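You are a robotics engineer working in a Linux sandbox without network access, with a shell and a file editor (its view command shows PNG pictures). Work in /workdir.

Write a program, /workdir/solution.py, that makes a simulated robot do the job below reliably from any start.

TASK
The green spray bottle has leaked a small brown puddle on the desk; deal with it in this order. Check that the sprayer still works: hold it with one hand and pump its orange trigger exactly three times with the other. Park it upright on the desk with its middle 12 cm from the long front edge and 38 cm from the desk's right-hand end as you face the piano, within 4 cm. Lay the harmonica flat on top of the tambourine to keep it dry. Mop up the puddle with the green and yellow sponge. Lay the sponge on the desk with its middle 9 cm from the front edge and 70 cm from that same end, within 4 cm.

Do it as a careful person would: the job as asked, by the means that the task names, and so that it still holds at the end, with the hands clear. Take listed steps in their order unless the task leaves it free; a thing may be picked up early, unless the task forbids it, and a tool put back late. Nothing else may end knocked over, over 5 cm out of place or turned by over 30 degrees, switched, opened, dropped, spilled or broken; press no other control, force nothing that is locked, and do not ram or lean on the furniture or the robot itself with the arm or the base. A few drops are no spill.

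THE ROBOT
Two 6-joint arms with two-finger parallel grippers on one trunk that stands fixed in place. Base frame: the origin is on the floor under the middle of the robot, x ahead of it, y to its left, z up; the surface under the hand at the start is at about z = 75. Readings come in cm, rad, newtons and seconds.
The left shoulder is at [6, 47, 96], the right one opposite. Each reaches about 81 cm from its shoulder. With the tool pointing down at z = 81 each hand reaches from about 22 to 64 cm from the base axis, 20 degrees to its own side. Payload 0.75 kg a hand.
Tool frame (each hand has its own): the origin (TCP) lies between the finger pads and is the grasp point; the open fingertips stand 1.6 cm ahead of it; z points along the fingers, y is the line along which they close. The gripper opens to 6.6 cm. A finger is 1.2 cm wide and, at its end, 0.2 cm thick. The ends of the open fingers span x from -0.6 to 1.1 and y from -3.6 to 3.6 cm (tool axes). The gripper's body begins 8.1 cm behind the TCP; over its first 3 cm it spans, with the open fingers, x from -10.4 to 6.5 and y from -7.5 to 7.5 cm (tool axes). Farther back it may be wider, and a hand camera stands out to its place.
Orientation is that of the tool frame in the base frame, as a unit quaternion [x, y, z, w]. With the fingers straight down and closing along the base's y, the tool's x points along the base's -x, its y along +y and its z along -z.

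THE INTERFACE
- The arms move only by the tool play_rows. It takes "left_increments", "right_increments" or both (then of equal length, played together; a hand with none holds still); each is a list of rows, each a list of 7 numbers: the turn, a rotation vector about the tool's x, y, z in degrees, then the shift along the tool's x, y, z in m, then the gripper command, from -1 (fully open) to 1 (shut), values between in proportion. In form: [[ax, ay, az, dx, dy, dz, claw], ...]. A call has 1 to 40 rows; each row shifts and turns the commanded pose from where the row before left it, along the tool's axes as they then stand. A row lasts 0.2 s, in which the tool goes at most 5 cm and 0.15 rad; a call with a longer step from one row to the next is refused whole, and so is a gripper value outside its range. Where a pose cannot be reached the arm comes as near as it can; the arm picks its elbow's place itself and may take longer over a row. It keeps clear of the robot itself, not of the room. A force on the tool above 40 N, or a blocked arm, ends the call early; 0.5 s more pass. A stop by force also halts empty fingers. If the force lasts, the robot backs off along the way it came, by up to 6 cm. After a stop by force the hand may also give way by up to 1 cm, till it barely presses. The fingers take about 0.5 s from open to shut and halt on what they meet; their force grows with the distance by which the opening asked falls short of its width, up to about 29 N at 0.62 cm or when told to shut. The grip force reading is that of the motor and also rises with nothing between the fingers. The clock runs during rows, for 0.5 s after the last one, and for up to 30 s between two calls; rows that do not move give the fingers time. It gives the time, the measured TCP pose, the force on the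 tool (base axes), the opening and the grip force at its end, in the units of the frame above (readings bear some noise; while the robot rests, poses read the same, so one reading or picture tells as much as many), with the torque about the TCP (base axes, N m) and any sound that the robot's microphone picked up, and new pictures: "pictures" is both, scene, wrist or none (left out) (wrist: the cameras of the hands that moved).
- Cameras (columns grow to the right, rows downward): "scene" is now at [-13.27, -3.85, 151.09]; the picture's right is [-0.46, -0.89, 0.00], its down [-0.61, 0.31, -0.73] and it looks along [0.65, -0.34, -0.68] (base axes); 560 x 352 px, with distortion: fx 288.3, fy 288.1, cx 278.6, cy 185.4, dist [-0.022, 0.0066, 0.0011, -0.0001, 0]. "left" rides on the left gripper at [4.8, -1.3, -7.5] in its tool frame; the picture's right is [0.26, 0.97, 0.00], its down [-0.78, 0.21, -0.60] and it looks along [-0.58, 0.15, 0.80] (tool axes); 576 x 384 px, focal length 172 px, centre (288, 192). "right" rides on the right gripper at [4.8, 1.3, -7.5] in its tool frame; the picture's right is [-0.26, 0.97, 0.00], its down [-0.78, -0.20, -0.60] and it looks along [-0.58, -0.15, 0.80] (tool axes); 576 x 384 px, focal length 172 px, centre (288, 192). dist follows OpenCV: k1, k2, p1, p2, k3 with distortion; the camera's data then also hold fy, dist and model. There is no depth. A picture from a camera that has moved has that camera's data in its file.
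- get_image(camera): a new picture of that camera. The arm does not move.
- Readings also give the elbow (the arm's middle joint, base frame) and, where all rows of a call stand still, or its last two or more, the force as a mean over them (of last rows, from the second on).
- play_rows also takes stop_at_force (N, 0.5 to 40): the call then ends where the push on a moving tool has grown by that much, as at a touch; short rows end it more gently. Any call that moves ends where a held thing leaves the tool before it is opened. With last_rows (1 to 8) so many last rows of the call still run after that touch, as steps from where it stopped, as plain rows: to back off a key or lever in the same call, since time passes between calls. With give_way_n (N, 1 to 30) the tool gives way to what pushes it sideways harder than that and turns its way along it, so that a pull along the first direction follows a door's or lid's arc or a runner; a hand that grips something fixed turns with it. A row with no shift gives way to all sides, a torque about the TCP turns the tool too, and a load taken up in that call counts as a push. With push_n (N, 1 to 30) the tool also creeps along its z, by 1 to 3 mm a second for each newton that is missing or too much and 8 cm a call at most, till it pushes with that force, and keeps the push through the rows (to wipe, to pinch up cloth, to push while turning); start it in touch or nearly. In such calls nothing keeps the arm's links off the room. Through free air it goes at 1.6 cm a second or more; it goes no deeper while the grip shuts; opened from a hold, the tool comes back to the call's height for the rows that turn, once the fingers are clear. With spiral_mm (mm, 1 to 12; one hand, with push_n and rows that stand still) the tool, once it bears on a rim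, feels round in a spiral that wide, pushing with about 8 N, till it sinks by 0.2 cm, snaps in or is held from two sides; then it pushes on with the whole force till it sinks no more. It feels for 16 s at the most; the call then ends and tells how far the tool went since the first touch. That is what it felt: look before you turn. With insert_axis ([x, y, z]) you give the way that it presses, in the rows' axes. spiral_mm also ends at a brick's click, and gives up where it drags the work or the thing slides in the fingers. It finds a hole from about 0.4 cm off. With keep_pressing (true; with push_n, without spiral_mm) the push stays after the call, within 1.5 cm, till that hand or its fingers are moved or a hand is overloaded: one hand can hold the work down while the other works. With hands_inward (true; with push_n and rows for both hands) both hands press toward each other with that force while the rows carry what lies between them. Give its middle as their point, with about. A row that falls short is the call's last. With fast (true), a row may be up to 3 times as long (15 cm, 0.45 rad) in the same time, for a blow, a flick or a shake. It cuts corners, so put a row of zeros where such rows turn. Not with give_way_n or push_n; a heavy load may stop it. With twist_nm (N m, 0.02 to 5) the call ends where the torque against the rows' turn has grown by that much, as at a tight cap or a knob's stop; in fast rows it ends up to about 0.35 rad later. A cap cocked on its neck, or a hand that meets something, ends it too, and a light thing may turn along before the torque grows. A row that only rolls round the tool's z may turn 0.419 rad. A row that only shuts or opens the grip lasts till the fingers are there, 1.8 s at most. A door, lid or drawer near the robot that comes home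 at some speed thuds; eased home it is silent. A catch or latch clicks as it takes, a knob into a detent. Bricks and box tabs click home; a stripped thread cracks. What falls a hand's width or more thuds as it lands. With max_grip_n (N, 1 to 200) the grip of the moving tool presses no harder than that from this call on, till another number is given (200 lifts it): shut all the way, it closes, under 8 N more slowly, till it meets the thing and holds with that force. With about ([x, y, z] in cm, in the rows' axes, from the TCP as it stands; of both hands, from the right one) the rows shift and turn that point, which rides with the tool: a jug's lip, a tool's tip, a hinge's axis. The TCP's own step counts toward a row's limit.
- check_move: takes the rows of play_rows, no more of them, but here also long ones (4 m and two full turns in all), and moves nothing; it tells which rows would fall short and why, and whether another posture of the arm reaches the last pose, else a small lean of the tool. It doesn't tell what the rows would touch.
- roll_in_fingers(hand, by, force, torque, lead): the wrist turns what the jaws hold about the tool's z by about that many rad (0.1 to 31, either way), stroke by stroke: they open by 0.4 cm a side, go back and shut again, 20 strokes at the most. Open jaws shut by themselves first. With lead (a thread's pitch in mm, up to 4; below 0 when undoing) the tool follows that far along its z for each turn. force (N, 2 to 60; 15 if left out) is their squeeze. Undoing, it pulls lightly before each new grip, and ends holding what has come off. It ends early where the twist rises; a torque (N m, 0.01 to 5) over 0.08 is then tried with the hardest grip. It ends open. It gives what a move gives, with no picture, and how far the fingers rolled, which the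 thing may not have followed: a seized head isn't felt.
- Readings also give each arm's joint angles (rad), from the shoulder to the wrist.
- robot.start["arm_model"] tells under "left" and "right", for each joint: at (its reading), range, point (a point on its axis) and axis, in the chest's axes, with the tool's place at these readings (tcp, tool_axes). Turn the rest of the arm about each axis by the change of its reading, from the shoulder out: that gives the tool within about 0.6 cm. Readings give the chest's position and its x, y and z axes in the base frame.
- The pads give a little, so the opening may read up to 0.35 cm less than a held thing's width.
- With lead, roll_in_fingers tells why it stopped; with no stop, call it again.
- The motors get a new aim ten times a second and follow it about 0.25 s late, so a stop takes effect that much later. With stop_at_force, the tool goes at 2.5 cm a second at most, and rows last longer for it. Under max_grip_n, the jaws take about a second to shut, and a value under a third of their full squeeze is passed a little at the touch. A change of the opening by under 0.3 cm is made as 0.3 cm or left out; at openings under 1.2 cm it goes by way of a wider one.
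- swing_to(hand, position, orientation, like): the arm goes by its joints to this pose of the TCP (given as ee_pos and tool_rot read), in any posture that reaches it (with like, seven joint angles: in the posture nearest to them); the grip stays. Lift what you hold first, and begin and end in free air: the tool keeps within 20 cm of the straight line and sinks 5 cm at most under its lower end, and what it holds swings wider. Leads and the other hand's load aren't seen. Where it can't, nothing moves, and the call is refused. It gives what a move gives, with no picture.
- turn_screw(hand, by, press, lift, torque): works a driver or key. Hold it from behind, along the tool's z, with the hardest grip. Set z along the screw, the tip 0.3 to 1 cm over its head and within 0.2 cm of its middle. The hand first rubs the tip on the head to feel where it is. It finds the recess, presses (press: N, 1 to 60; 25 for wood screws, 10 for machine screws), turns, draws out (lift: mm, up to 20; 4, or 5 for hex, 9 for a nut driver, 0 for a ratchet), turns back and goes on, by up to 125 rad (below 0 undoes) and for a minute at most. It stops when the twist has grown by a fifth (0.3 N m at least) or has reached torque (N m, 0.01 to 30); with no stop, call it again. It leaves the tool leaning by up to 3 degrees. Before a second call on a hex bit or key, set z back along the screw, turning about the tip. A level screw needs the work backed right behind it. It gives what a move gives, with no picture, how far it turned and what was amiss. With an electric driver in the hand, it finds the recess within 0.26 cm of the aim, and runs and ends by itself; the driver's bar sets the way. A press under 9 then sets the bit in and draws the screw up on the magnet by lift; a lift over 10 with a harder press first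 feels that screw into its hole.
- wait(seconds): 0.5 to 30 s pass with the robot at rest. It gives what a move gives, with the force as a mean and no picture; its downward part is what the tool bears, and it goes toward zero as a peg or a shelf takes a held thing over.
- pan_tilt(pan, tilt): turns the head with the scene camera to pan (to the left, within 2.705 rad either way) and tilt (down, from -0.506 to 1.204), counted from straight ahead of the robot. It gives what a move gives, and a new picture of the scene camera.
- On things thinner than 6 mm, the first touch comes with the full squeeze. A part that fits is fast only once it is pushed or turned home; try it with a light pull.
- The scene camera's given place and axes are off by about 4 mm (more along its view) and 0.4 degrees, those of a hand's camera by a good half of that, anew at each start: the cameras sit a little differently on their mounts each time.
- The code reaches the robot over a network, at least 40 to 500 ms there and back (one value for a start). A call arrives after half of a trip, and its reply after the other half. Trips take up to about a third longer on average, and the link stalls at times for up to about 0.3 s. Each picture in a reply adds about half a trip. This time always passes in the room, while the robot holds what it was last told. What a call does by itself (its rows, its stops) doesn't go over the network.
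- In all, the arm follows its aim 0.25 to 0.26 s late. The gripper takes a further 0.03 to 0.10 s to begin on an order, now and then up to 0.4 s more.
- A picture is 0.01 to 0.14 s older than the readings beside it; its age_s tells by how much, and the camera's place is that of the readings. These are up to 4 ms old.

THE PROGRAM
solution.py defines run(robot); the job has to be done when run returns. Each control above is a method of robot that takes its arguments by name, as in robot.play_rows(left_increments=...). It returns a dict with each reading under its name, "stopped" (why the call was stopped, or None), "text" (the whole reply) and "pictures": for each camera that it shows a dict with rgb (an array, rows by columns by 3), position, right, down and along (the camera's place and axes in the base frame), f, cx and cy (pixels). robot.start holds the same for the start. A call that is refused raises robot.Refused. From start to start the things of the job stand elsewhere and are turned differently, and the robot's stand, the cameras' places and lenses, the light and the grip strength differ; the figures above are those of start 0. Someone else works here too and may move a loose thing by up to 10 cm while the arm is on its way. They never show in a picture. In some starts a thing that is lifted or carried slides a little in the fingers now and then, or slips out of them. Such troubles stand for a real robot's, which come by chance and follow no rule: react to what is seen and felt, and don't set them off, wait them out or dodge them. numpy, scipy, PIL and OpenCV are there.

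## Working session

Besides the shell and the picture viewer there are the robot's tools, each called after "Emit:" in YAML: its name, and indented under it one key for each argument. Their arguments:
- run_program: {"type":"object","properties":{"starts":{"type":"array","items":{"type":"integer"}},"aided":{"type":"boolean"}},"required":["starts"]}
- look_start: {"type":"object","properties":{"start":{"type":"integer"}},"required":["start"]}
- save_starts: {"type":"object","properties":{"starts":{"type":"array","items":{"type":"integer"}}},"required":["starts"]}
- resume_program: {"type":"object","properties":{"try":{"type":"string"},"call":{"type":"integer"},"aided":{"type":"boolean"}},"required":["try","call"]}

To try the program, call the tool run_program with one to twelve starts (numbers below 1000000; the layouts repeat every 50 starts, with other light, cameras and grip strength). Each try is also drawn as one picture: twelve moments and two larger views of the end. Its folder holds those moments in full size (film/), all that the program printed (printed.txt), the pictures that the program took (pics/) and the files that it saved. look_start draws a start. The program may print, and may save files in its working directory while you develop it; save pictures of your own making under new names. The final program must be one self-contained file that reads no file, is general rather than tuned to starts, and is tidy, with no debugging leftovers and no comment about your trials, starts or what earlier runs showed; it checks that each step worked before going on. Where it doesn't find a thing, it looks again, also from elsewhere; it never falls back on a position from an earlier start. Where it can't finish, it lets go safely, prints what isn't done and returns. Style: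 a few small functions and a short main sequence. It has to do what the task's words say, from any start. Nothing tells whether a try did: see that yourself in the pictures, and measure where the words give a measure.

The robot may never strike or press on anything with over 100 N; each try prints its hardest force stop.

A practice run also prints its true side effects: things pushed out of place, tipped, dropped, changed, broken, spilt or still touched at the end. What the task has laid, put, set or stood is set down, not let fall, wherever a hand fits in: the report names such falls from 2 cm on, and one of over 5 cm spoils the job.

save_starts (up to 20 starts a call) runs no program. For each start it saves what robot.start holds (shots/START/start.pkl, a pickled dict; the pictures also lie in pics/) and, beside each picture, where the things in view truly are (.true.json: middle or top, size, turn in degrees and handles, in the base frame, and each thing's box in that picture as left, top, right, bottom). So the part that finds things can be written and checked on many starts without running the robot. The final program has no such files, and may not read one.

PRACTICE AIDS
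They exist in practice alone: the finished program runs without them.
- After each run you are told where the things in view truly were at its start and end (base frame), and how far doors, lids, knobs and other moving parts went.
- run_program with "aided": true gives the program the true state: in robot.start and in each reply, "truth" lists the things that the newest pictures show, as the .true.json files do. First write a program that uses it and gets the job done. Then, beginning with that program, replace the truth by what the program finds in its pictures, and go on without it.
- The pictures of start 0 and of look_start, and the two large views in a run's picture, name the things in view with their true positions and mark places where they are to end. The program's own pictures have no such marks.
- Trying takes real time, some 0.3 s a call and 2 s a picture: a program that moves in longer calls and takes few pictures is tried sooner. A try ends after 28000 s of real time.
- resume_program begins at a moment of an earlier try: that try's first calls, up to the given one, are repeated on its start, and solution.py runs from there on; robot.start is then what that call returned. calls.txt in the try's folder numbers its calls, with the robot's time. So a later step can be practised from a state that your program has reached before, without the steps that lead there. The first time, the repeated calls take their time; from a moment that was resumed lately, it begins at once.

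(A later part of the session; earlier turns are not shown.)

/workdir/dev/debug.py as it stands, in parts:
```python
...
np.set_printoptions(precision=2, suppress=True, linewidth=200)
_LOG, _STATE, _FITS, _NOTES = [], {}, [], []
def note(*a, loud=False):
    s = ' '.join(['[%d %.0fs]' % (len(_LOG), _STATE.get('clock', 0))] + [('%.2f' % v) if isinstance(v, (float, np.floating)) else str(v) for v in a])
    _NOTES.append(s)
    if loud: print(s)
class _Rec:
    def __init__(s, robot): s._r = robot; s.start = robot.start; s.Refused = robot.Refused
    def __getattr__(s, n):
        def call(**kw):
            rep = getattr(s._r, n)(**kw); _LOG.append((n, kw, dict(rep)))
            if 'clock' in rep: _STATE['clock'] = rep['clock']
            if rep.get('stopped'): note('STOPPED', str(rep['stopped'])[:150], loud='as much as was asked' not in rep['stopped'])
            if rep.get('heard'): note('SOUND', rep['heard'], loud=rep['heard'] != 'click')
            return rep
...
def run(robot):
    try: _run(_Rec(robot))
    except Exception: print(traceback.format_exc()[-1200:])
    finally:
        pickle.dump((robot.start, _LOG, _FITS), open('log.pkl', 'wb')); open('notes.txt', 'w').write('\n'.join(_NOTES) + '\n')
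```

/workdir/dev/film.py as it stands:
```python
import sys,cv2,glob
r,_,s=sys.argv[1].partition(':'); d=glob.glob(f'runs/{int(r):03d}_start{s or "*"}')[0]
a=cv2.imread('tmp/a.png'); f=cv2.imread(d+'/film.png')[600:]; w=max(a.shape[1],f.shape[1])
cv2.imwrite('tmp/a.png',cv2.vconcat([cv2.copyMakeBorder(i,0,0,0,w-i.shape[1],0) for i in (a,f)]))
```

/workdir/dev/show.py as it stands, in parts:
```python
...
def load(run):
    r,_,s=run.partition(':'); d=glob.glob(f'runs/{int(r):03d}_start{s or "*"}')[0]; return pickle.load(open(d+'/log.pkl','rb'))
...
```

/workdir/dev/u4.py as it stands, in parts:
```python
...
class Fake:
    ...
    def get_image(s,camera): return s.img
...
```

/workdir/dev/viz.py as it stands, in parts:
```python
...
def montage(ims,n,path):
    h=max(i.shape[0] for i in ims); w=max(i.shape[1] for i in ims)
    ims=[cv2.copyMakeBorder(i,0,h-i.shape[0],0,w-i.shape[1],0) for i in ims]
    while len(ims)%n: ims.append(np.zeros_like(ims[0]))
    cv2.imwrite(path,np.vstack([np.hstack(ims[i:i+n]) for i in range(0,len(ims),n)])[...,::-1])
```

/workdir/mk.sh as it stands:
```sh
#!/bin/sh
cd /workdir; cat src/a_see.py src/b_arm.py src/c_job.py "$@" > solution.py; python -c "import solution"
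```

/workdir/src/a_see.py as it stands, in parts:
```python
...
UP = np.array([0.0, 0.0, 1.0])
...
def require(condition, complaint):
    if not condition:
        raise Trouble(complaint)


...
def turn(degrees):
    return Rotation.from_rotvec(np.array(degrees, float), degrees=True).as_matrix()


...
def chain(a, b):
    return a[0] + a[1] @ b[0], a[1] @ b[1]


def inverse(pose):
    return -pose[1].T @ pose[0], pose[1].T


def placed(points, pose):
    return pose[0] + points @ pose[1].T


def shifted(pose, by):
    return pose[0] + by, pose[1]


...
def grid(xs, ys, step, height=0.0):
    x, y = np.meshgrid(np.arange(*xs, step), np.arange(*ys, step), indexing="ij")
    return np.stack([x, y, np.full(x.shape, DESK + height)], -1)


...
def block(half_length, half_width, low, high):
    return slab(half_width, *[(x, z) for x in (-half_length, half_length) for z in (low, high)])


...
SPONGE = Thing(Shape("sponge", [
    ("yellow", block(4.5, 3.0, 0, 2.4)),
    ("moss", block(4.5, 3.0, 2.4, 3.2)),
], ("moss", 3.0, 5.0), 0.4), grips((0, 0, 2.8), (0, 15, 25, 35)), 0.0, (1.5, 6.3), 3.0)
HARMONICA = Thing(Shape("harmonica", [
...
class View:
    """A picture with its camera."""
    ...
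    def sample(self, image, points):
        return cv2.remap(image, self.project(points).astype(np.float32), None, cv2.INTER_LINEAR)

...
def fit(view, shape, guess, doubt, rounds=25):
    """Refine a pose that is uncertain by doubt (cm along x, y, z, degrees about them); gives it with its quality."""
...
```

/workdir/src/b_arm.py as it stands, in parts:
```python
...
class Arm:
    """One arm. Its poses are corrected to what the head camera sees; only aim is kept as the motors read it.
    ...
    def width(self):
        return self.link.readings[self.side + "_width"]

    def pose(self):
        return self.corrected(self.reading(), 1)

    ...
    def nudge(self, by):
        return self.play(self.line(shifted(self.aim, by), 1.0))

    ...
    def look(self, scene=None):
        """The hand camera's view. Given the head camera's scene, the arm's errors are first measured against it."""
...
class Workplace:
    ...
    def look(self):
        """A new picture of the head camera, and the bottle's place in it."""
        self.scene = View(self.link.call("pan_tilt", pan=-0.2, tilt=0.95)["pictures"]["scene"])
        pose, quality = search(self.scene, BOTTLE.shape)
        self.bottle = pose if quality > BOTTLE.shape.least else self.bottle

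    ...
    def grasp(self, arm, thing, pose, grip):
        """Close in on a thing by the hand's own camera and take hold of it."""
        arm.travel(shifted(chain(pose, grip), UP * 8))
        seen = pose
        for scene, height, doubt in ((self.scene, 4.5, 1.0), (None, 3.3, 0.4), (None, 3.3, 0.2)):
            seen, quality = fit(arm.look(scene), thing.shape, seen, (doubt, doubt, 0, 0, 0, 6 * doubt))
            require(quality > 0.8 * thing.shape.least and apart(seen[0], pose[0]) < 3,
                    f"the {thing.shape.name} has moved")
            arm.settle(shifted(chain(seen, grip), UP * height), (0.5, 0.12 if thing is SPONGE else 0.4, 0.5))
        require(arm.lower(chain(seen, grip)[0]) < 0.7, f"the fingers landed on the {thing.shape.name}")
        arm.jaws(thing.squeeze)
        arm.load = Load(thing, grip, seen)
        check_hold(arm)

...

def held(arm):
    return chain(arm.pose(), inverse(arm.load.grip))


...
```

```bash
cd /workdir && tail -n 60 runs/009_start0/notes.txt | cut -c1-260; ls runs/009_start0 runs/009_start0/pics | head -80
```

```text
[41 85s]   relax l [ 33.24 -10.97  91.86] -> None lag [ 0.  -0.  -0.8] F [  2. -16.  -4.] w 6.59 0.00
[42 88s] SOUND click
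[44 92s] SOUND click
[46 97s] SOUND click
[48 101s]   jaws l [ 33.21 -10.95  92.69] -> None lag [ 0.  -0.   0.1] F [-1. 12.  4.] w 6.59 0.10
[49 104s]   nudge l [24.83 -8.29 91.37] -> True lag [ 0.2 -0.1 -1.7] F [  1. -21.  -9.] w 6.59 0.10
[52 124s] plan right spray bottle slack 1.97 grip [ 0.3  0.  20.7] z [ 0.26  0.   -0.97] camhigh 0.26 goal [ 34.41 -29.92  75.  ] [-105.    0.    0.]
[52 124s]   settle r [ 32.43 -11.78  98.6 ] miss [-0.16 -0.28  0.6 ] lag [ 0.   0.  -0.6] F [-2. -1. -5.] w 2.37 28.50
[54 128s]   settle r [ 34.29 -30.21  99.14] miss [ 0.03 -0.    0.06] lag [ 0.   0.3 -1.1] F [11.  9. -5.] w 2.37 28.70
[59 132s]   lower r [ 34.45 -30.46  97.47] -> 3.27 lag [ 0.1 -0.1  1.3] F [ 6.  4. 23.] w 2.39 29.60
[60 133s]   relax r [ 34.04 -30.57  97.71] -> None lag [-0.4 -0.1 -0.5] F [-10.  -8. -12.] w 2.38 29.00
[61 136s]   jaws r [ 34.03 -30.55  97.73] -> None lag [-0.4 -0.1 -0.4] F [-3. -2. -2.] w 6.58 0.00
[62 138s]   nudge r [ 34.42 -30.3  103.19] -> True lag [-0.   0.2 -1. ] F [ -1.   1. -10.] w 6.58 0.00
[63 140s]   nudge r [ 34.54 -30.31 109.33] -> True lag [ 0.1  0.1 -0.8] F [ -2.  -1. -10.] w 6.58 0.00
[65 146s] fit 65 spray bottle [ 33.81 -29.52  75.  ] [-102.    0.    0.] q 0.56
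[65 146s] fit 65 spray bottle [ 33.81 -29.52  75.  ] [-102.    0.    0.] q 0.56
[66 151s] fit 66 spray bottle [ 33.82 -29.54  75.  ] [-102.    0.    0.] q 0.56
[66 151s] fit 66 tambourine [ 59.48 -17.69  75.  ] [95.  0.  0.] q 0.93
[66 151s] fit 66 harmonica [46.57 -3.83 75.  ] [91.  0.  0.] q 0.88
[66 151s] plan right harmonica slack 2.38 grip [-2.   0.   2.1] z [ 0.26  0.   -0.97] camhigh 0.26 goal [ 59.48 -17.69  79.8 ] [45.  0.  0.]
[69 169s] lens [-0.02  0.26 -0.02] 0.83
[69 169s] reg [0.33 0.37 0.3 ] [0.09 0.04 0.67] 0.84
[69 169s] fit 69 harmonica [46.83 -3.63 75.  ] [90.  0.  0.] q 0.81
[70 171s]   settle r [47.08 -5.45 81.85] miss [-0.24 -0.18 -0.25] lag [0.1 0.2 0.7] F [6. 4. 5.] w 6.58 0.10
[71 171s] fit 71 harmonica [46.95 -3.62 75.  ] [91.  0.  0.] q 0.76
[72 173s]   settle r [47.12 -5.47 80.32] miss [-0.15 -0.15  0.08] lag [0.2 0.3 0.6] F [5. 4. 6.] w 6.58 0.10
[73 173s] fit 73 harmonica [46.93 -3.66 75.  ] [91.  0.  0.] q 0.76
[73 173s]   settle r [47.12 -5.47 80.32] miss [-0.17 -0.19  0.08] lag [0.2 0.3 0.6] F [5. 4. 6.] w 6.58 0.10
[77 176s]   lower r [46.95 -5.69 77.12] -> 0.02 lag [0.2 0.3 0.6] F [4. 3. 5.] w 6.58 0.00
[78 178s]   jaws r [46.87 -5.69 76.85] -> None lag [0.1 0.3 0.4] F [-1. -2.  5.] w 2.72 29.80
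[80 181s]   settle r [47.06 -5.57 84.29] miss [-0.19 -0.12 -0.19] lag [-0.4 -0.3 -2.4] F [ -3.  -2. -11.] w 2.72 28.80
[81 185s]   settle r [ 57.75 -18.9   83.97] miss [ 0.31 -0.21  0.13] lag [-0.3  0.2 -0.1] F [-22. -11.   0.] w 2.72 29.30
[82 185s] fit 82 tambourine [ 59.84 -17.6   75.  ] [95.  0.  0.] q 0.58
[88 190s]   lower r [ 58.55 -18.86  81.83] -> 1.43 lag [0.8 0.7 2.5] F [13.  5. 20.] w 2.72 28.60
[89 192s]   relax r [ 58.47 -18.94  82.45] -> None lag [-0.1 -0.1 -0.1] F [-24. -13.  -0.] w 2.72 29.10
[90 195s]   jaws r [ 58.45 -18.95  82.41] -> None lag [-0.1 -0.1 -0.1] F [9. 5. 1.] w 6.59 0.00
[91 197s]   nudge r [ 58.12 -18.95  85.91] -> True lag [-0.4 -0.1 -2.6] F [-2. -2. -8.] w 6.59 0.00
[92 199s]   nudge r [ 58.41 -18.79  91.88] -> True lag [-0.1  0.1 -2.7] F [-3. -2. -9.] w 6.59 0.00
[95 211s] fit 95 spray bottle [ 33.8  -29.54  75.  ] [-101.    0.    0.] q 0.56
[95 211s] fit 95 tambourine [ 59.49 -17.71  75.  ] [25.  0.  0.] q 0.88
[96 216s] fit 96 spray bottle [ 33.83 -29.54  75.  ] [-102.    0.    0.] q 0.56
[96 216s] fit 96 sponge [42.76 17.67 75.  ] [-132.    0.    0.] q 0.63
[96 216s] plan left sponge slack 4.96 grip [0.  0.  2.8] z [-0.42  0.   -0.91] camhigh 0.42 goal [38.65 -3.73 75.  ] [150.   0.   0.]
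[98 227s] lens [ 0.35  0.11 -0.07] 0.89
[98 227s] reg [-0.35 -1.12 -0.15] [-0.59  0.37 -0.39] 0.85
[98 227s] fit 98 sponge [42.82 17.88 75.  ] [-131.    0.    0.] q 0.99
[100 230s]   settle l [42.81 17.81 82.27] miss [0.   0.06 0.03] lag [ 0.2 -0.2  0.4] F [ 2. -3.  3.] w 6.59 0.10
[101 230s] lens [ 0.36  0.11 -0.05] 0.87
[101 230s] fit 101 sponge [42.87 17.97 75.  ] [-131.    0.    0.] q 1.00
[102 231s]   settle l [43.02 18.03 81.44] miss [-0.15 -0.06 -0.34] lag [ 0.1 -0.4  0.6] F [ 1. -2.  6.] w 6.59 0.10
[103 231s] fit 103 sponge [42.9 18.  75. ] [-131.    0.    0.] q 0.99
[103 231s]   settle l [43.02 18.03 81.44] miss [-0.13 -0.03 -0.34] lag [ 0.1 -0.4  0.6] F [ 1. -2.  6.] w 6.59 0.10
[108 235s]   lower l [43.02 18.03 77.81] -> 0.01 lag [ 0.4 -0.1  0.9] F [-3.  5.  8.] w 6.59 0.10
[109 238s]   jaws l [43.11 17.91 77.96] -> None lag [ 0.5 -0.3  1. ] F [-4.  4. 11.] w 1.37 24.20
[109 238s] TROUBLE the sponge is not held as it should be
[112 241s]   settle l [43.14 18.1  80.7 ] miss [-0.   -0.16  0.1 ] lag [-0.5  0.4 -1.7] F [-1.  1. -8.] w 1.18 18.60
[112 241s] TROUBLE the sponge is not held as it should be
[122 248s]   lower l [43.46 17.89 77.37] -> 6.67 lag [ 1.  -0.8  3. ] F [-3. -1. 29.] w 1.22 19.20
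[123 251s]   jaws l [43.67 17.56 77.04] -> None lag [ 1.2 -1.2  2.7] F [ 0.  1. 20.] w 6.48 0.10
[124 253s]   jaws r [ 32.98 -39.92 107.86] -> None lag [-0.   0.1 -0.1] F [ 3.  0. -0.] w 6.59 0.00
runs/009_start0:
calls.txt
film
film.png
log.pkl
notes.txt
pics
printed.txt
solution.py

runs/009_start0/pics:
000_left.json
000_left.png
000_right.json
000_right.png
000_scene.json
000_scene.png
006_scene.json
006_scene.png
007_left.json
007_left.png
008_right.json
008_right.png
009_scene.json
009_scene.png
012_right.json
012_right.png
015_right.json
015_right.png
017_right.json
017_right.png
037_left.json
037_left.png
038_left.json
038_left.png
042_left.json
042_left.png
046_left.json
046_left.png
049_left.json
049_left.png
083_scene.json
083_scene.png
084_scene.json
084_scene.png
088_right.json
088_right.png
090_right.json
090_right.png
092_right.json
092_right.png
103_right.json
103_right.png
118_scene.json
118_scene.png
119_scene.json
119_scene.png
121_left.json
121_left.png
125_left.json
125_left.png
127_left.json
127_left.png
```

```bash
cd /workdir && python dev/show.py r9 98 103z && python dev/film.py 9; cat runs/009_start0/printed.txt | tail -20; python - <<'E'
import pickle
st,log,fits=pickle.load(open('runs/009_start0/log.pkl','rb'))
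print(log[108][2]['text'])
E
```

```text
[109 238s] TROUBLE the sponge is not held as it should be
mop_puddle: the sponge is not held as it should be
[112 241s] TROUBLE the sponge is not held as it should be
Not done: mop up the puddle; lay the sponge down
clock: 237.8
left_ee_pos: [43.51, 17.64, 77.77]
left_tool_rot: [0.866, 0.446, 0.204, -0.099]
left_contact_force: [-3.8, 4.5, 11.1]
left_mean force: [-5.11, 7.06, 9.86]
left_wrist_torque: [-0.45, -0.22, -0.12]
left_width: 1.37
left_gripper_force: 24.2
left_joint angles: [0.846, 0.749, 0.0, 1.477, -0.515, 1.075, -1.058]
left_elbow: [22.41, 28.4, 113.91]
right_ee_pos: [33.33, -41.3, 107.65]
right_tool_rot: [-0.699, 0.715, 0.001, -0.016]
right_contact_force: [5.6, 1.2, 0.3]
right_mean force: [4.68, 1.07, 0.31]
right_wrist_torque: [0.05, -0.05, -0.03]
right_width: 6.59
right_gripper_force: 0.1
right_joint angles: [0.216, -0.244, 0.0, 1.78, -0.016, 1.635, -1.335]
right_elbow: [4.51, -47.3, 126.49]
left joints allow a turn about the tool's z of: [1.92, -4.014]
chest position: [-0.02, -0.0, 95.99]
chest axes: [[1.0, 0.0, 0.0002], [0.0, 1.0, 0.0], [-0.0002, 0.0, 1.0]]
head pan, tilt: [-0.201, 0.949]
```

View /workdir/tmp/a.png

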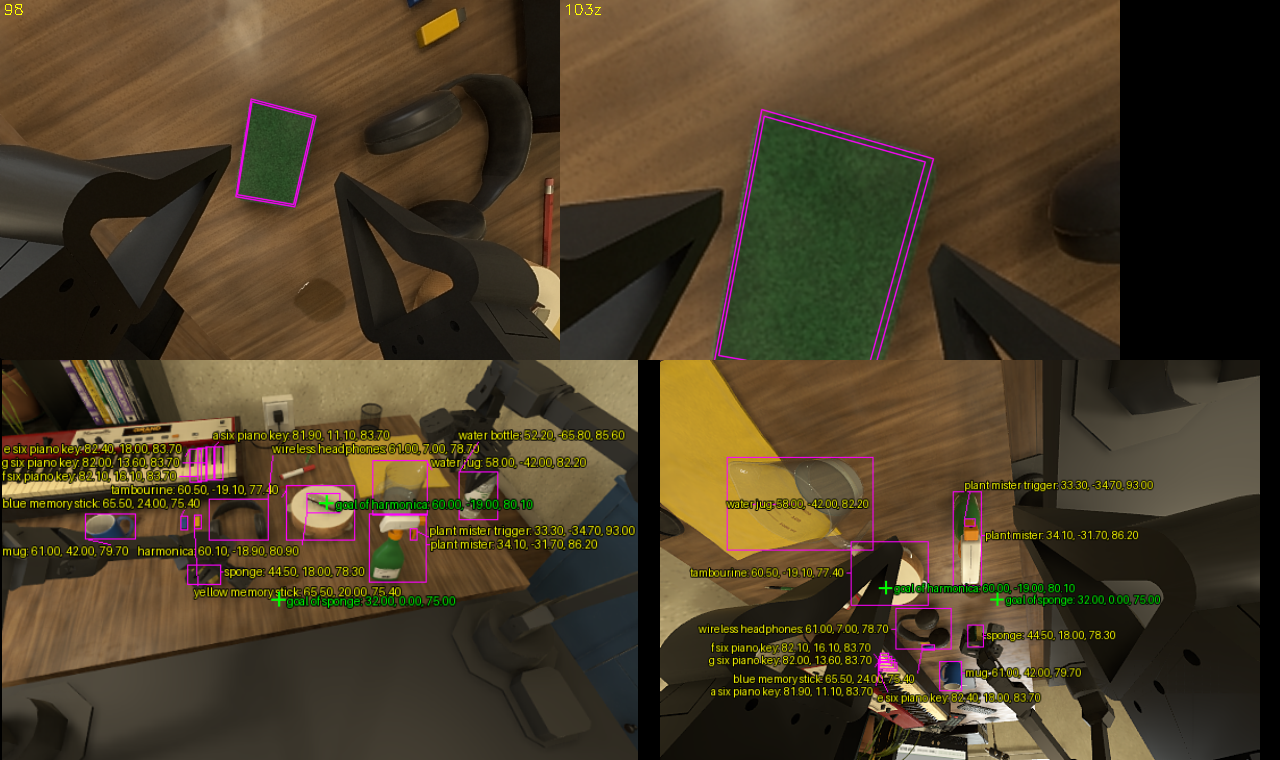

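```bash
cd /workdir && sed -i 's/grips((0, 0, 2.8), (0, 15, 25, 35)), 0.0, (1.5, 6.3), 3.0)/grips((0, 0, 2.8), (0, 15, 25, 35)), 4.4, (4.3, 6.3), 3.0)/' src/a_see.py && cat > dev/pics.py <<'E'
_ch = check_hold
def check_hold(arm):
    if arm.load.thing is SPONGE:
        arm.link.robot.get_image(camera='scene'); arm.link.robot.get_image(camera=arm.side); note('pic')
    _ch(arm)
E
./mk.sh dev/debug.py dev/pics.py; head -5 runs/009_start0/calls.txt
```

```text
1 2.0 s play_rows
2 8.0 s play_rows
3 15.5 s play_rows
4 16.7 s pan_tilt
5 18.8 s get_image
```

Emit:
run_program:
  starts: [0]
  aided: true

```text
start 0: the program ran to its end; ended at 251 s after 128 calls; force stops 0; side effects: sponge is still touched; picture: runs/010_start0/film.png
truly, at the start (base frame, cm): plant mister middle [37.6, -18.0, 86.2], turned -168.0 degrees; desk front strip top [36.5, 45.0, 75.0], turned -90.0 degrees; harmonica middle [47.0, -5.0, 76.0], turned -90.0 degrees; tambourine middle [60.5, -19.1, 77.4], turned -90.0 degrees; sponge middle [43.1, 16.6, 76.6]; water jug middle [58.0, -42.0, 82.2], turned 110.0 degrees; wireless headphones middle [61.0, 7.0, 78.7], turned -90.0 degrees
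truly, at the end (base frame, cm): plant mister middle [34.1, -32.8, 86.2], turned 75.0 degrees; plant mister trigger middle [33.3, -35.7, 93.0], turned to -0.0 degrees (shut 0.0, open 20.0); desk front strip top [36.5, 45.0, 75.0], turned -90.0 degrees; harmonica middle [59.8, -18.9, 80.9], turned -137.0 degrees; tambourine middle [60.5, -19.1, 77.4], turned -90.0 degrees; sponge middle [45.3, 14.8, 78.0]; wireless headphones middle [61.0, 7.0, 78.7], turned -90.0 degrees; yellow memory stick middle [65.5, 20.0, 75.4], turned -90.0 degrees; blue memory stick middle [65.5, 24.0, 75.4], turned -90.0 degrees; mug middle [61.0, 42.0, 79.7], turned -60.0 degrees; water jug middle [58.0, -42.0, 82.2], turned 110.0 degrees; g six piano key middle [82.0, 13.6, 83.7], turned to -0.0 degrees (shut 0.0, open 2.0); f six piano key middle [82.1, 16.1, 83.7], turned to -0.0 degrees (shut 0.0, open 2.0); a six piano key middle [81.9, 11.1, 83.7], turned to -0.0 degrees (shut 0.0, open 2.0); water bottle middle [52.2, -65.8, 85.6], turned -90.0 degrees; e six piano key middle [82.4, 18.0, 83.7], turned to -0.0 degrees (shut 0.0, open 2.0)
truly, parts that move: plant mister trigger turns from 0 (shut) to 20 (open) degrees: -0 at the start, -0 to 20 on the way, -0 at the end; c seven piano key turns from 0 (shut) to 2 (open) degrees: -0 at the start, -0 to -0 on the way, -0 at the end; b six piano key turns from 0 (shut) to 2 (open) degrees: -0 at the start, -0 to -0 on the way, -0 at the end; a six piano key turns from 0 (shut) to 2 (open) degrees: -0 at the start, -0 to -0 on the way, -0 at the end; g six piano key turns from 0 (shut) to 2 (open) degrees: -0 at the start, -0 to -0 on the way, -0 at the end; a sharp six piano key turns from 0 (shut) to 2 (open) degrees: -0 at the start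, -0 to -0 on the way, -0 at the end; f six piano key turns from 0 (shut) to 2 (open) degrees: -0 at the start, -0 to -0 on the way, -0 at the end; e six piano key turns from 0 (shut) to 2 (open) degrees: -0 at the start, -0 to -0 on the way, -0 at the end
[109 238s] STOPPED stopped in row 5 (left hand): the held thing left the tool; the commanded pose is now the measured one
[115 240s] TROUBLE the sponge is not held as it should be
mop_puddle: the sponge is not held as it should be
[117 240s] TROUBLE the sponge is not held as it should be
Not done: mop up the puddle; lay the sponge down
```

```bash
cd /workdir && tail -n 14 runs/010_start0/notes.txt | cut -c1-200; python dev/show.py r10 110z 111 116z 117
```

```text
[103 232s]   settle l [42.89 17.96 81.15] miss [-0.08 -0.01 -0.05] lag [-0.  -0.4  0.8] F [ 3. -3.  6.] w 6.59 0.10
[108 236s]   lower l [42.94 17.96 77.83] -> 0.03 lag [ 0.4 -0.2  1.1] F [-2.  4.  8.] w 6.59 0.10
[109 238s] STOPPED stopped in row 5 (left hand): the held thing left the tool; the commanded pose is now the measured one
[109 238s]   jaws l [43.06 17.9  77.86] -> None lag [0. 0. 0.] F [-2.  4.  1.] w 4.37 5.40
[111 238s] pic
[113 240s]   settle l [42.97 18.04 80.53] miss [ 0.13 -0.14  0.27] lag [-0.6  0.4 -1.4] F [-1.  1. -9.] w 4.26 2.50
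[115 240s] pic
[115 240s] TROUBLE the sponge is not held as it should be
[115 240s]   settle l [42.97 18.04 80.53] miss [-0.03  0.02  0.27] lag [-0.6  0.4 -1.4] F [-1.  1. -9.] w 4.26 2.50
[117 240s] pic
[117 240s] TROUBLE the sponge is not held as it should be
[126 247s]   lower l [43.43 17.67 77.38] -> 6.85 lag [ 1.1 -0.8  2.7] F [ 3. -3. 20.] w 4.26 1.70
[127 249s]   jaws l [43.49 17.38 77.04] -> None lag [ 1.2 -1.1  2.3] F [  9. -11.  14.] w 6.59 0.10
[128 251s]   jaws r [ 33.11 -40.15 107.81] -> None lag [ 0.1 -0.2 -0.2] F [-0.  0. -1.] w 6.59 0.10
```

View /workdir/tmp/a.png

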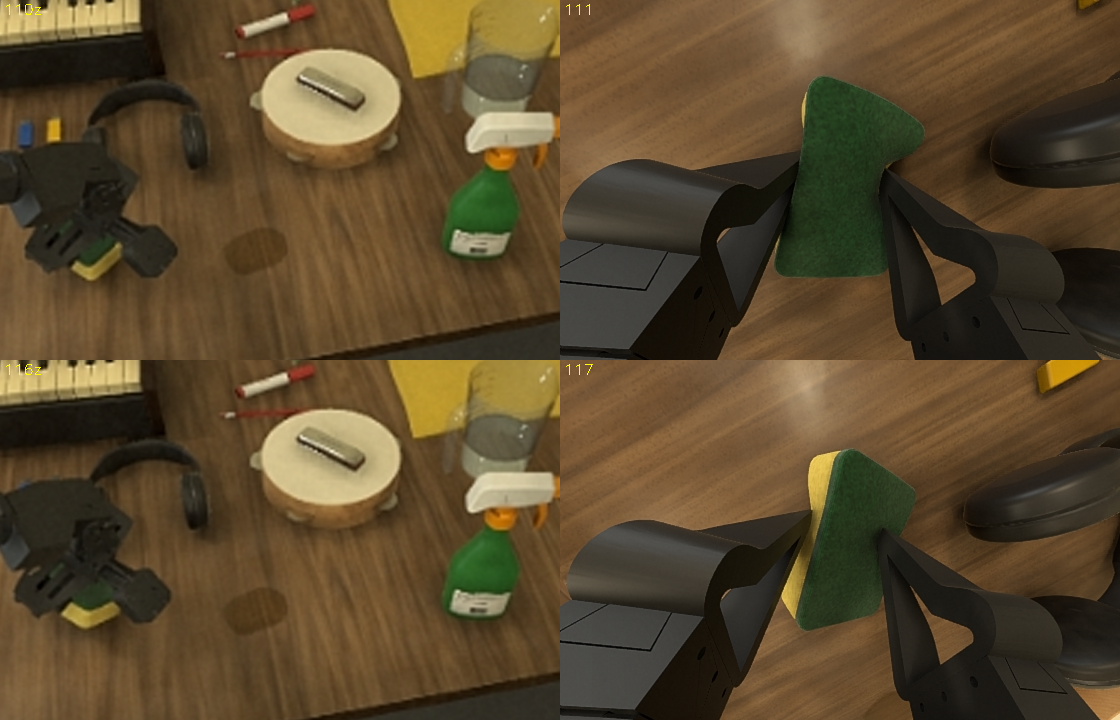

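```bash
cd /workdir && python - <<'E'
s=open('dev/debug.py').read()
s=s.replace("""    def __init__(s, robot): s._r = robot; s.start = robot.start; s.Refused = robot.Refused
""","""    def __init__(s, robot):
        s._r = robot; s.start = robot.start; s.Refused = robot.Refused; s.old = []
        if RESUME:
            s.start, log = pickle.load(open('/workdir/runs/%s/log.pkl' % RESUME[0], 'rb'))[:2]; s.old = log[:RESUME[1]]
        _STATE['start'] = s.start
""")
s=s.replace("""            rep = getattr(s._r, n)(**kw); _LOG""","""            if len(_LOG) < len(s.old): assert s.old[len(_LOG)][0] == n, 'replay differs at %d' % len(_LOG)
            rep = s.old[len(_LOG)][2] if len(_LOG) < len(s.old) else getattr(s._r, n)(**kw); _LOG""")
s=s.replace("pickle.dump((robot.start,","pickle.dump((_STATE['start'],")
s=s.replace("_LOG, _STATE, _FITS, _NOTES =","RESUME = None\n_LOG, _STATE, _FITS, _NOTES =")
open('dev/debug.py','w').write(s)
E
cat > dev/x.py <<'E'
RESUME = ('010_start0', 108)
def _pic(arm, tag):
    r = arm.link.robot.get_image(camera=arm.side)
    t = [x for x in r.get('truth', []) if 'sponge' in str(x)]
    note('pic', tag, arm.pose()[0], 'w', arm.width(), arm.link.readings['left_gripper_force'], [x.get('middle') for x in t], loud=True)
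_jaws = Arm.jaws
def jaws(arm, width):
    if width != 4.4: return _jaws(arm, width)
    arm.nudge(-UP * 0.6); _pic(arm, 'down')
    for w in (5.6, 5.2):
        _jaws(arm, w); _pic(arm, w)
    arm.nudge(UP * 5); _pic(arm, 'up')
    for w in (4.8, 4.4, 4.0, 3.5):
        _jaws(arm, w); _pic(arm, w)
    raise SystemError
Arm.jaws = jaws
E
./mk.sh dev/debug.py dev/x.py
```

```text
(no output)
```

Emit:
resume_program:
  try: "010_start0"
  call: 108
  aided: true

```text
start 0: the program ran to its end; ended at 281 s after 16 calls; force stops 0; side effects: sponge is still touched; picture: runs/011_start0/film.png
truly, at the start (base frame, cm): plant mister middle [37.6, -18.0, 86.2], turned -168.0 degrees; desk front strip top [36.5, 45.0, 75.0], turned -90.0 degrees; harmonica middle [47.0, -5.0, 76.0], turned -90.0 degrees; tambourine middle [60.5, -19.1, 77.4], turned -90.0 degrees; sponge middle [43.1, 16.6, 76.6]; water jug middle [58.0, -42.0, 82.2], turned 110.0 degrees; wireless headphones middle [61.0, 7.0, 78.7], turned -90.0 degrees
truly, at the end (base frame, cm): plant mister middle [34.1, -32.8, 86.2], turned 75.0 degrees; plant mister trigger middle [33.3, -35.7, 93.0], turned to -0.0 degrees (shut 0.0, open 20.0); desk front strip top [36.5, 45.0, 75.0], turned -90.0 degrees; harmonica middle [59.8, -18.9, 80.9], turned -137.0 degrees; tambourine middle [60.5, -19.1, 77.4], turned -90.0 degrees; sponge middle [42.6, 17.8, 78.3]; wireless headphones middle [61.0, 7.0, 78.7], turned -90.0 degrees; yellow memory stick middle [65.5, 20.0, 75.4], turned -90.0 degrees; blue memory stick middle [65.5, 24.0, 75.4], turned -90.0 degrees; mug middle [61.0, 42.0, 79.7], turned -60.0 degrees; water jug middle [58.0, -42.0, 82.2], turned 110.0 degrees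; water bottle middle [52.2, -65.8, 85.6], turned -90.0 degrees; f six piano key middle [82.1, 16.1, 83.7], turned to -0.0 degrees (shut 0.0, open 2.0); g six piano key middle [82.0, 13.6, 83.7], turned to -0.0 degrees (shut 0.0, open 2.0); a six piano key middle [81.9, 11.1, 83.7], turned to -0.0 degrees (shut 0.0, open 2.0); e six piano key middle [82.4, 18.0, 83.7], turned to -0.0 degrees (shut 0.0, open 2.0)
truly, parts that move: c seven piano key turns from 0 (shut) to 2 (open) degrees: -0 at the start, -0 to -0 on the way, -0 at the end; b six piano key turns from 0 (shut) to 2 (open) degrees: -0 at the start, -0 to -0 on the way, -0 at the end; a six piano key turns from 0 (shut) to 2 (open) degrees: -0 at the start, -0 to -0 on the way, -0 at the end; g six piano key turns from 0 (shut) to 2 (open) degrees: -0 at the start, -0 to -0 on the way, -0 at the end; top pedestal drawer slides from 0 (shut) to 455 (open) mm: 0 at the start, 0 to 0 on the way, 0 at the end; a sharp six piano key turns from 0 (shut) to 2 (open) degrees: -0 at the start, -0 to -0 on the way, -0 at the end; f six piano key turns from 0 (shut) to 2 (open) degrees: -0 at the start, -0 to -0 on the way, -0 at the end; e six piano key turns from 0 (shut) to 2 (open) degrees: -0 at the start, -0 to -0 on the way, -0 at the end
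[110 267s] pic down [42.86 17.91 77.27] w 6.59 0.00 [None]
[112 269s] pic 5.60 [42.7  18.02 76.77] w 5.64 1.50 [None]
[114 271s] pic 5.20 [42.7  18.   76.77] w 5.14 1.80 [None]
[116 273s] pic up [42.2  18.44 79.84] w 5.10 0.10 [None]
[118 275s] pic 4.80 [42.15 18.46 79.96] w 4.79 0.00 [None]
[120 277s] pic 4.40 [42.19 18.46 80.03] w 4.49 0.00 [None]
[122 279s] pic 4.00 [42.19 18.39 80.09] w 3.89 0.10 [None]
[124 281s] pic 3.50 [42.2  18.37 80.14] w 3.58 0.10 [None]
Traceback (most recent call last):
  File "solution.py", line 959, in run
    try: _run(_Rec(robot))
         ~~~~^^^^^^^^^^^^^
  File "solution.py", line 895, in run
    if not attempt(place, step):
           ~~~~~~~^^^^^^^^^^^^^
  File "solution.py", line 884, in attempt
    step(place)
    ~~~~^^^^^^^
  File "solution.py", line 857, in mop_puddle
    wipe(left, place.bring(left, SPONGE, turns(stain.mean(axis=0))), stain)
               ~~~~~~~~~~~^^^^^^^^^^^^^^^^^^^^^^^^^^^^^^^^^^^^^^^^^
  File "solution.py", line 687, in bring
    self.grasp(arm, thing, pose, way.grip)
    ~~~~~~~~~~^^^^^^^^^^^^^^^^^^^^^^^^^^^^
  File "solution.py", line 657, in grasp
    arm.jaws(thing.squeeze)
    ~~~~~~~~^^^^^^^^^^^^^^^
  File "solution.py", line 977, in jaws
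    raise SystemError
SystemError
```

```bash
cd /workdir && python dev/show.py r11 110z 112z 114z 116z 118z 124z; python - <<'E'
import pickle
st,log,fits=pickle.load(open('runs/011_start0/log.pkl','rb'))
for k in (109,111,113,115): print([x for x in log[k][2]['truth'] if 'sponge' in str(x)])
E
```

```text
[{'name': 'sponge', 'centre': [43.4, 16.3, 77.2], 'corners': [[48.7, 17.2, 77.2], [44.0, 21.9, 77.3], [38.0, 15.1, 77.3], [43.0, 10.9, 77.6]], 'top_z': 79.9}]
[{'name': 'sponge', 'centre': [42.5, 17.9, 78.3], 'corners': [[47.0, 19.8, 80.1], [45.0, 22.1, 76.4], [38.0, 16.0, 76.3], [40.0, 13.7, 80.2]], 'top_z': 81.5}]
[{'name': 'sponge', 'centre': [42.6, 17.8, 78.3], 'corners': [[47.1, 19.8, 80.1], [45.0, 22.1, 76.4], [38.2, 15.8, 76.3], [40.2, 13.5, 80.2]], 'top_z': 81.5}]
[{'name': 'sponge', 'centre': [42.6, 17.8, 78.3], 'corners': [[47.1, 19.8, 80.1], [45.0, 22.1, 76.4], [38.2, 15.8, 76.3], [40.2, 13.5, 80.2]], 'top_z': 81.5}]
```

View /workdir/tmp/a.png

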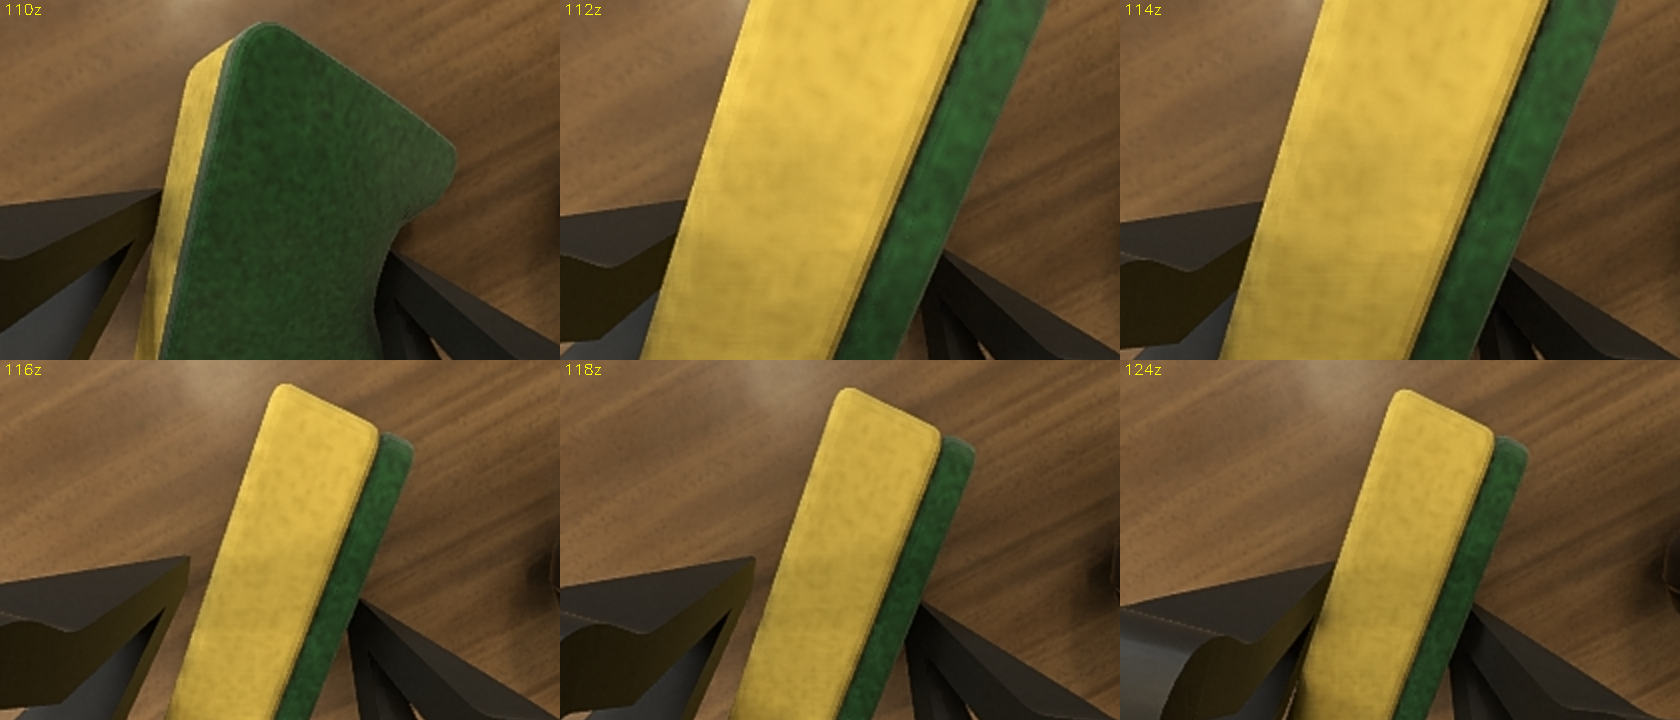

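```bash
cd /workdir && python - <<'E'
import json,glob,numpy as np
for s in range(0,30):
    for f in glob.glob(f'shots/{s}/pics/*scene.true.json'):
        t=json.load(open(f)); t=t if isinstance(t,list) else t.get('things',t)
        for x in t:
            if x['name']=='sponge':
                c=np.array(x['corners']); 
                if s<2: print(x)
                print(s,np.linalg.norm(c-np.roll(c,1,0),axis=1).round(1),x['top_z'],x['centre'][2],end=' | ')
E
python - <<'E'
import pickle
st,log,fits=pickle.load(open('/workdir/runs/011_start0/log.pkl','rb'))
for k in (95,97,100,102): print([x for x in log[k][2]['truth'] if 'sponge' in str(x)])
E
```

```text
{'name': 'sponge', 'centre': [43.1, 16.6, 76.6], 'corners': [[48.3, 18.0, 75.3], [43.8, 21.9, 75.3], [37.9, 15.2, 76.7], [42.4, 11.2, 75.3]], 'top_z': 78.2, 'box': [94, 266, 140, 299]}
0 [9.  6.  9.  6.2] 78.2 76.6 | {'name': 'sponge', 'centre': [26.4, 19.8, 76.6], 'corners': [[30.9, 16.8, 75.3], [27.5, 25.1, 75.3], [21.9, 22.8, 77.9], [25.3, 14.5, 76.7]], 'top_z': 78.2, 'box': [155, 234, 195, 271]}
1 [6.2 9.  6.6 9. ] 78.2 76.6 | 2 [9.1 6.1 9.1 6.1] 78.2 76.6 | 3 [9.  6.5 8.9 6.1] 78.2 76.6 | 4 [9.1 6.2 9.  6.1] 78.2 76.6 | 5 [8.9 6.  9.  6.2] 78.2 76.6 | 6 [9.  6.  9.1 6.1] 78.2 76.6 | 7 [9.1 6.1 9.1 6.2] 78.2 76.6 | 8 [8.9 6.2 9.  6.5] 78.2 76.6 | 9 [5.9 9.1 6.1 9. ] 78.2 76.6 | 10 [6.2 9.1 6.5 9. ] 78.2 76.6 | 11 [6.1 8.9 6.  9.1] 78.2 76.6 | 12 [6.1 9.  6.2 8.9] 78.2 76.6 | 13 [6.5 9.  6.5 9. ] 78.2 76.6 | 14 [9.1 6.6 9.  6.2] 78.2 76.6 | 15 [6.5 9.  6.2 9. ] 78.2 76.6 | 16 [8.9 5.9 9.3 6.5] 78.2 76.6 | 17 [9.1 6.5 9.  6.2] 78.2 76.6 | 18 [9.  6.1 9.1 6.5] 78.2 76.6 | 19 [9.4 6.5 9.  6. ] 78.2 76.6 | 20 [6.1 8.9 6.  9. ] 78.2 76.6 | 21 [6.2 9.  6.  9.1] 78.2 76.6 | 22 [6.5 9.  6.2 9.1] 78.2 76.6 | 23 [9.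  6.  9.3 6.5] 78.2 76.6 | 24 [9.4 6.5 9.  6. ] 78.2 76.6 | 25 [8.9 6.  9.  6.2] 78.2 76.6 | 26 [6.2 9.  6.6 8.9] 78.2 76.6 | 27 [6.2 9.  6.  9. ] 78.2 76.6 | 28 [6.2 9.1 6.6 9. ] 78.2 76.6 | 29 [6.  9.1 6.2 9. ] 78.2 76.6 | [{'name': 'sponge', 'centre': [43.1, 16.6, 76.6], 'corners': [[48.3, 18.0, 75.3], [43.8, 21.9, 75.3], [37.9, 15.2, 76.7], [42.4, 11.2, 75.3]], 'top_z': 78.2}]
[{'name': 'sponge', 'centre': [43.1, 16.6, 76.6], 'corners': [[48.3, 18.0, 75.3], [43.8, 21.9, 75.3], [37.9, 15.2, 76.7], [42.4, 11.2, 75.3]], 'top_z': 78.2}]
[{'name': 'sponge', 'centre': [43.1, 16.6, 76.6], 'corners': [[48.3, 18.0, 75.3], [43.8, 21.9, 75.3], [37.9, 15.2, 76.7], [42.4, 11.2, 75.3]], 'top_z': 78.2}]
[{'name': 'sponge', 'centre': [43.1, 16.6, 76.6], 'corners': [[48.3, 18.0, 75.3], [43.8, 21.9, 75.3], [37.9, 15.2, 76.7], [42.4, 11.2, 75.3]], 'top_z': 78.2}]
```

```bash
cd /workdir && cat > dev/s1.py <<'E'
import sys; sys.path[:0]=['dev','src']
import numpy as np, cv2, a_see as S
from show import load
from viz import montage
st,log,fits=load('11')
ims=[]
for f in fits:
    if f[1]=='sponge' and f[0]>96:
        p=log[f[0]][2]['pictures']['left']; v=S.View(p,f[4]); v.origin,v.axes=f[2],f[3]
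        g=S.grid((-6,6),(-4.5,4.5),0.025,3.05); g[...,2]-=75
        pts=S.placed(g,f[5][0]); im=v.sample(p['rgb'],pts); sc=v.sample(v.scores['moss'],pts)>0
        ys=[np.flatnonzero(r)[[0,-1]]*0.025-4.5 for r in sc[120:360:40]]; xs=[np.flatnonzero(r)[[0,-1]]*0.025-6 for r in sc.T[100:280:40]]
        print(f[0]+1,'cam',S.placed(v.origin,S.inverse(f[5][0])).round(1),'y',np.mean(ys,0).round(2),'x',np.mean(xs,0).round(2))
        ims.append(im)
montage(ims,3,'tmp/a.png')
E
python dev/s1.py
```

```text
99 cam [ 0.3  0.7 20.3] y [-3.28  3.14] x [-4.79  4.64]
101 cam [ 1.7  1.1 16.4] y [-3.3   3.12] x [-4.87  4.6 ]
103 cam [ 1.6  1.2 15.1] y [-3.32  3.12] x [-4.88  4.6 ]
```

View /workdir/tmp/a.png

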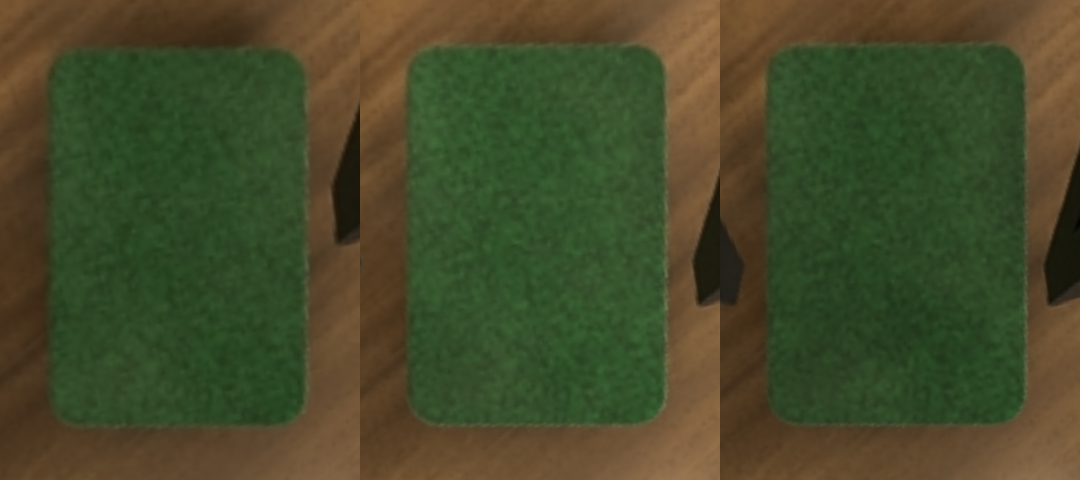

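```bash
cd /workdir && python - <<'E'
s=open('src/a_see.py').read()
s=s.replace('''    ("yellow", block(4.5, 3.0, 0, 2.4)),
    ("moss", block(4.5, 3.0, 2.4, 3.2)),
''','''    ("yellow", np.vstack([block(4.75, 2.75, 0.1, 2.4), block(4.25, 3.25, 0.1, 2.4)])),
    ("moss", np.vstack([block(4.72, 2.7, 2.4, 3.1), block(4.2, 3.22, 2.4, 3.1)])),
''')
open('src/a_see.py','w').write(s)
s=open('src/b_arm.py').read()
s=s.replace('''            arm.settle(shifted(chain(seen, grip), UP * height), (0.5, 0.12 if thing is SPONGE else 0.4, 0.5))
        require(''','''            arm.settle(shifted(chain(seen, grip), UP * height), 0.4)
        if thing is SPONGE:
            seen = sidle(arm, seen, grip)
        require(''')
s=s.replace('''def held(arm):''','''def sidle(arm, sponge, grip):
    """Get the fingers round the sponge, which is as wide as the open hand; gives the sponge's new pose.

    One finger goes down beside it and pushes it along, while the hand rolls the other finger down past it.
    """
    way = -np.sign(sponge[1][0, 1])
    for aside, height, roll in ((-1.05, 3.3, 12), (-1.05, 1.95, 12), (0.25, 1.95, 12), (1.35, 0.9, 0)):
        arm.settle(chain(sponge, (grip[0] + [0, way * aside, height], turn([way * roll, 0, 0]) @ grip[1])), 0.25)
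    pushed, quality = fit(arm.look(), SPONGE.shape, shifted(sponge, 1.3 * way * sponge[1][:, 1]), (0.3, 0.3, 0, 0, 0, 3))
    require(quality > 0.6, "the sponge is not between the fingers")
    return pushed


def held(arm):''')
open('src/b_arm.py','w').write(s)
E
cat > dev/x.py <<'E'
RESUME = ('010_start0', 96)
_settle = Arm.settle
def settle(arm, *a):
    _settle(arm, *a)
    if sys._getframe(1).f_code.co_name == 'sidle': arm.link.robot.get_image(camera='left'); note('pic')
Arm.settle = settle
E
./mk.sh dev/debug.py dev/pics.py dev/x.py
```

```text
(no output)
```

Emit:
resume_program:
  try: "010_start0"
  call: 96
  aided: true

```text
start 0: the program ran to its end; ended at 260 s after 5 calls; force stops 0; side effects: mug is still touched; picture: runs/012_start0/film.png
truly, at the start (base frame, cm): plant mister middle [37.6, -18.0, 86.2], turned -168.0 degrees; desk front strip top [36.5, 45.0, 75.0], turned -90.0 degrees; harmonica middle [47.0, -5.0, 76.0], turned -90.0 degrees; tambourine middle [60.5, -19.1, 77.4], turned -90.0 degrees; sponge middle [43.1, 16.6, 76.6]; water jug middle [58.0, -42.0, 82.2], turned 110.0 degrees; wireless headphones middle [61.0, 7.0, 78.7], turned -90.0 degrees
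truly, at the end (base frame, cm): plant mister middle [34.1, -32.8, 86.2], turned 75.0 degrees; plant mister trigger middle [33.3, -35.7, 93.0], turned to -0.0 degrees (shut 0.0, open 20.0); desk front strip top [36.5, 45.0, 75.0], turned -90.0 degrees; harmonica middle [59.8, -18.9, 80.9], turned -137.0 degrees; tambourine middle [60.5, -19.1, 77.4], turned -90.0 degrees; sponge middle [43.1, 16.6, 76.6]; mug middle [61.0, 42.0, 79.8], turned -60.0 degrees; blue memory stick middle [65.5, 24.0, 75.4], turned -90.0 degrees; song notebook middle [61.0, 63.0, 75.6], turned -10.0 degrees; b four piano key middle [83.4, 41.4, 83.8], turned to -0.0 degrees (shut 0.0, open 2.0); a four piano key middle [83.5, 43.9, 83.7], turned to -0.0 degrees (shut 0.0, open 2.0); c five piano key middle [83.5, 39.6, 83.8], turned to -0.0 degrees (shut 0.0, open 2.0); g four piano key middle [83.6, 46.5, 83.8], turned to -0.0 degrees (shut 0.0, open 2.0); d five piano key middle [83.3, 37.0, 83.7], turned to -0.0 degrees (shut 0.0, open 2.0); f four piano key middle [83.8, 49.0, 83.8], turned to -0.0 degrees (shut 0.0, open 2.0); e five piano key middle [83.2, 34.4, 83.7], turned to -0.0 degrees (shut 0.0, open 2.0)
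truly, parts that move: c seven piano key turns from 0 (shut) to 2 (open) degrees: -0 at the start, -0 to -0 on the way, -0 at the end; b six piano key turns from 0 (shut) to 2 (open) degrees: -0 at the start, -0 to -0 on the way, -0 at the end; a six piano key turns from 0 (shut) to 2 (open) degrees: -0 at the start, -0 to -0 on the way, -0 at the end; g six piano key turns from 0 (shut) to 2 (open) degrees: -0 at the start, -0 to -0 on the way, -0 at the end; top pedestal drawer slides from 0 (shut) to 455 (open) mm: 0 at the start, 0 to 0 on the way, 0 at the end; a sharp six piano key turns from 0 (shut) to 2 (open) degrees: -0 at the start, -0 to -0 on the way, -0 at the end; plant mister trigger turns from 0 (shut) to 20 (open) degrees: -0 at the start, -0 to -0 on the way, -0 at the end; b four piano key turns from 0 (shut) to 2 (open) degrees: -0 at the start, -0 to -0 on the way, -0 at the end
[99 255s] TROUBLE the sponge has moved
mop_puddle: the sponge has moved
Not done: mop up the puddle; lay the sponge down
```

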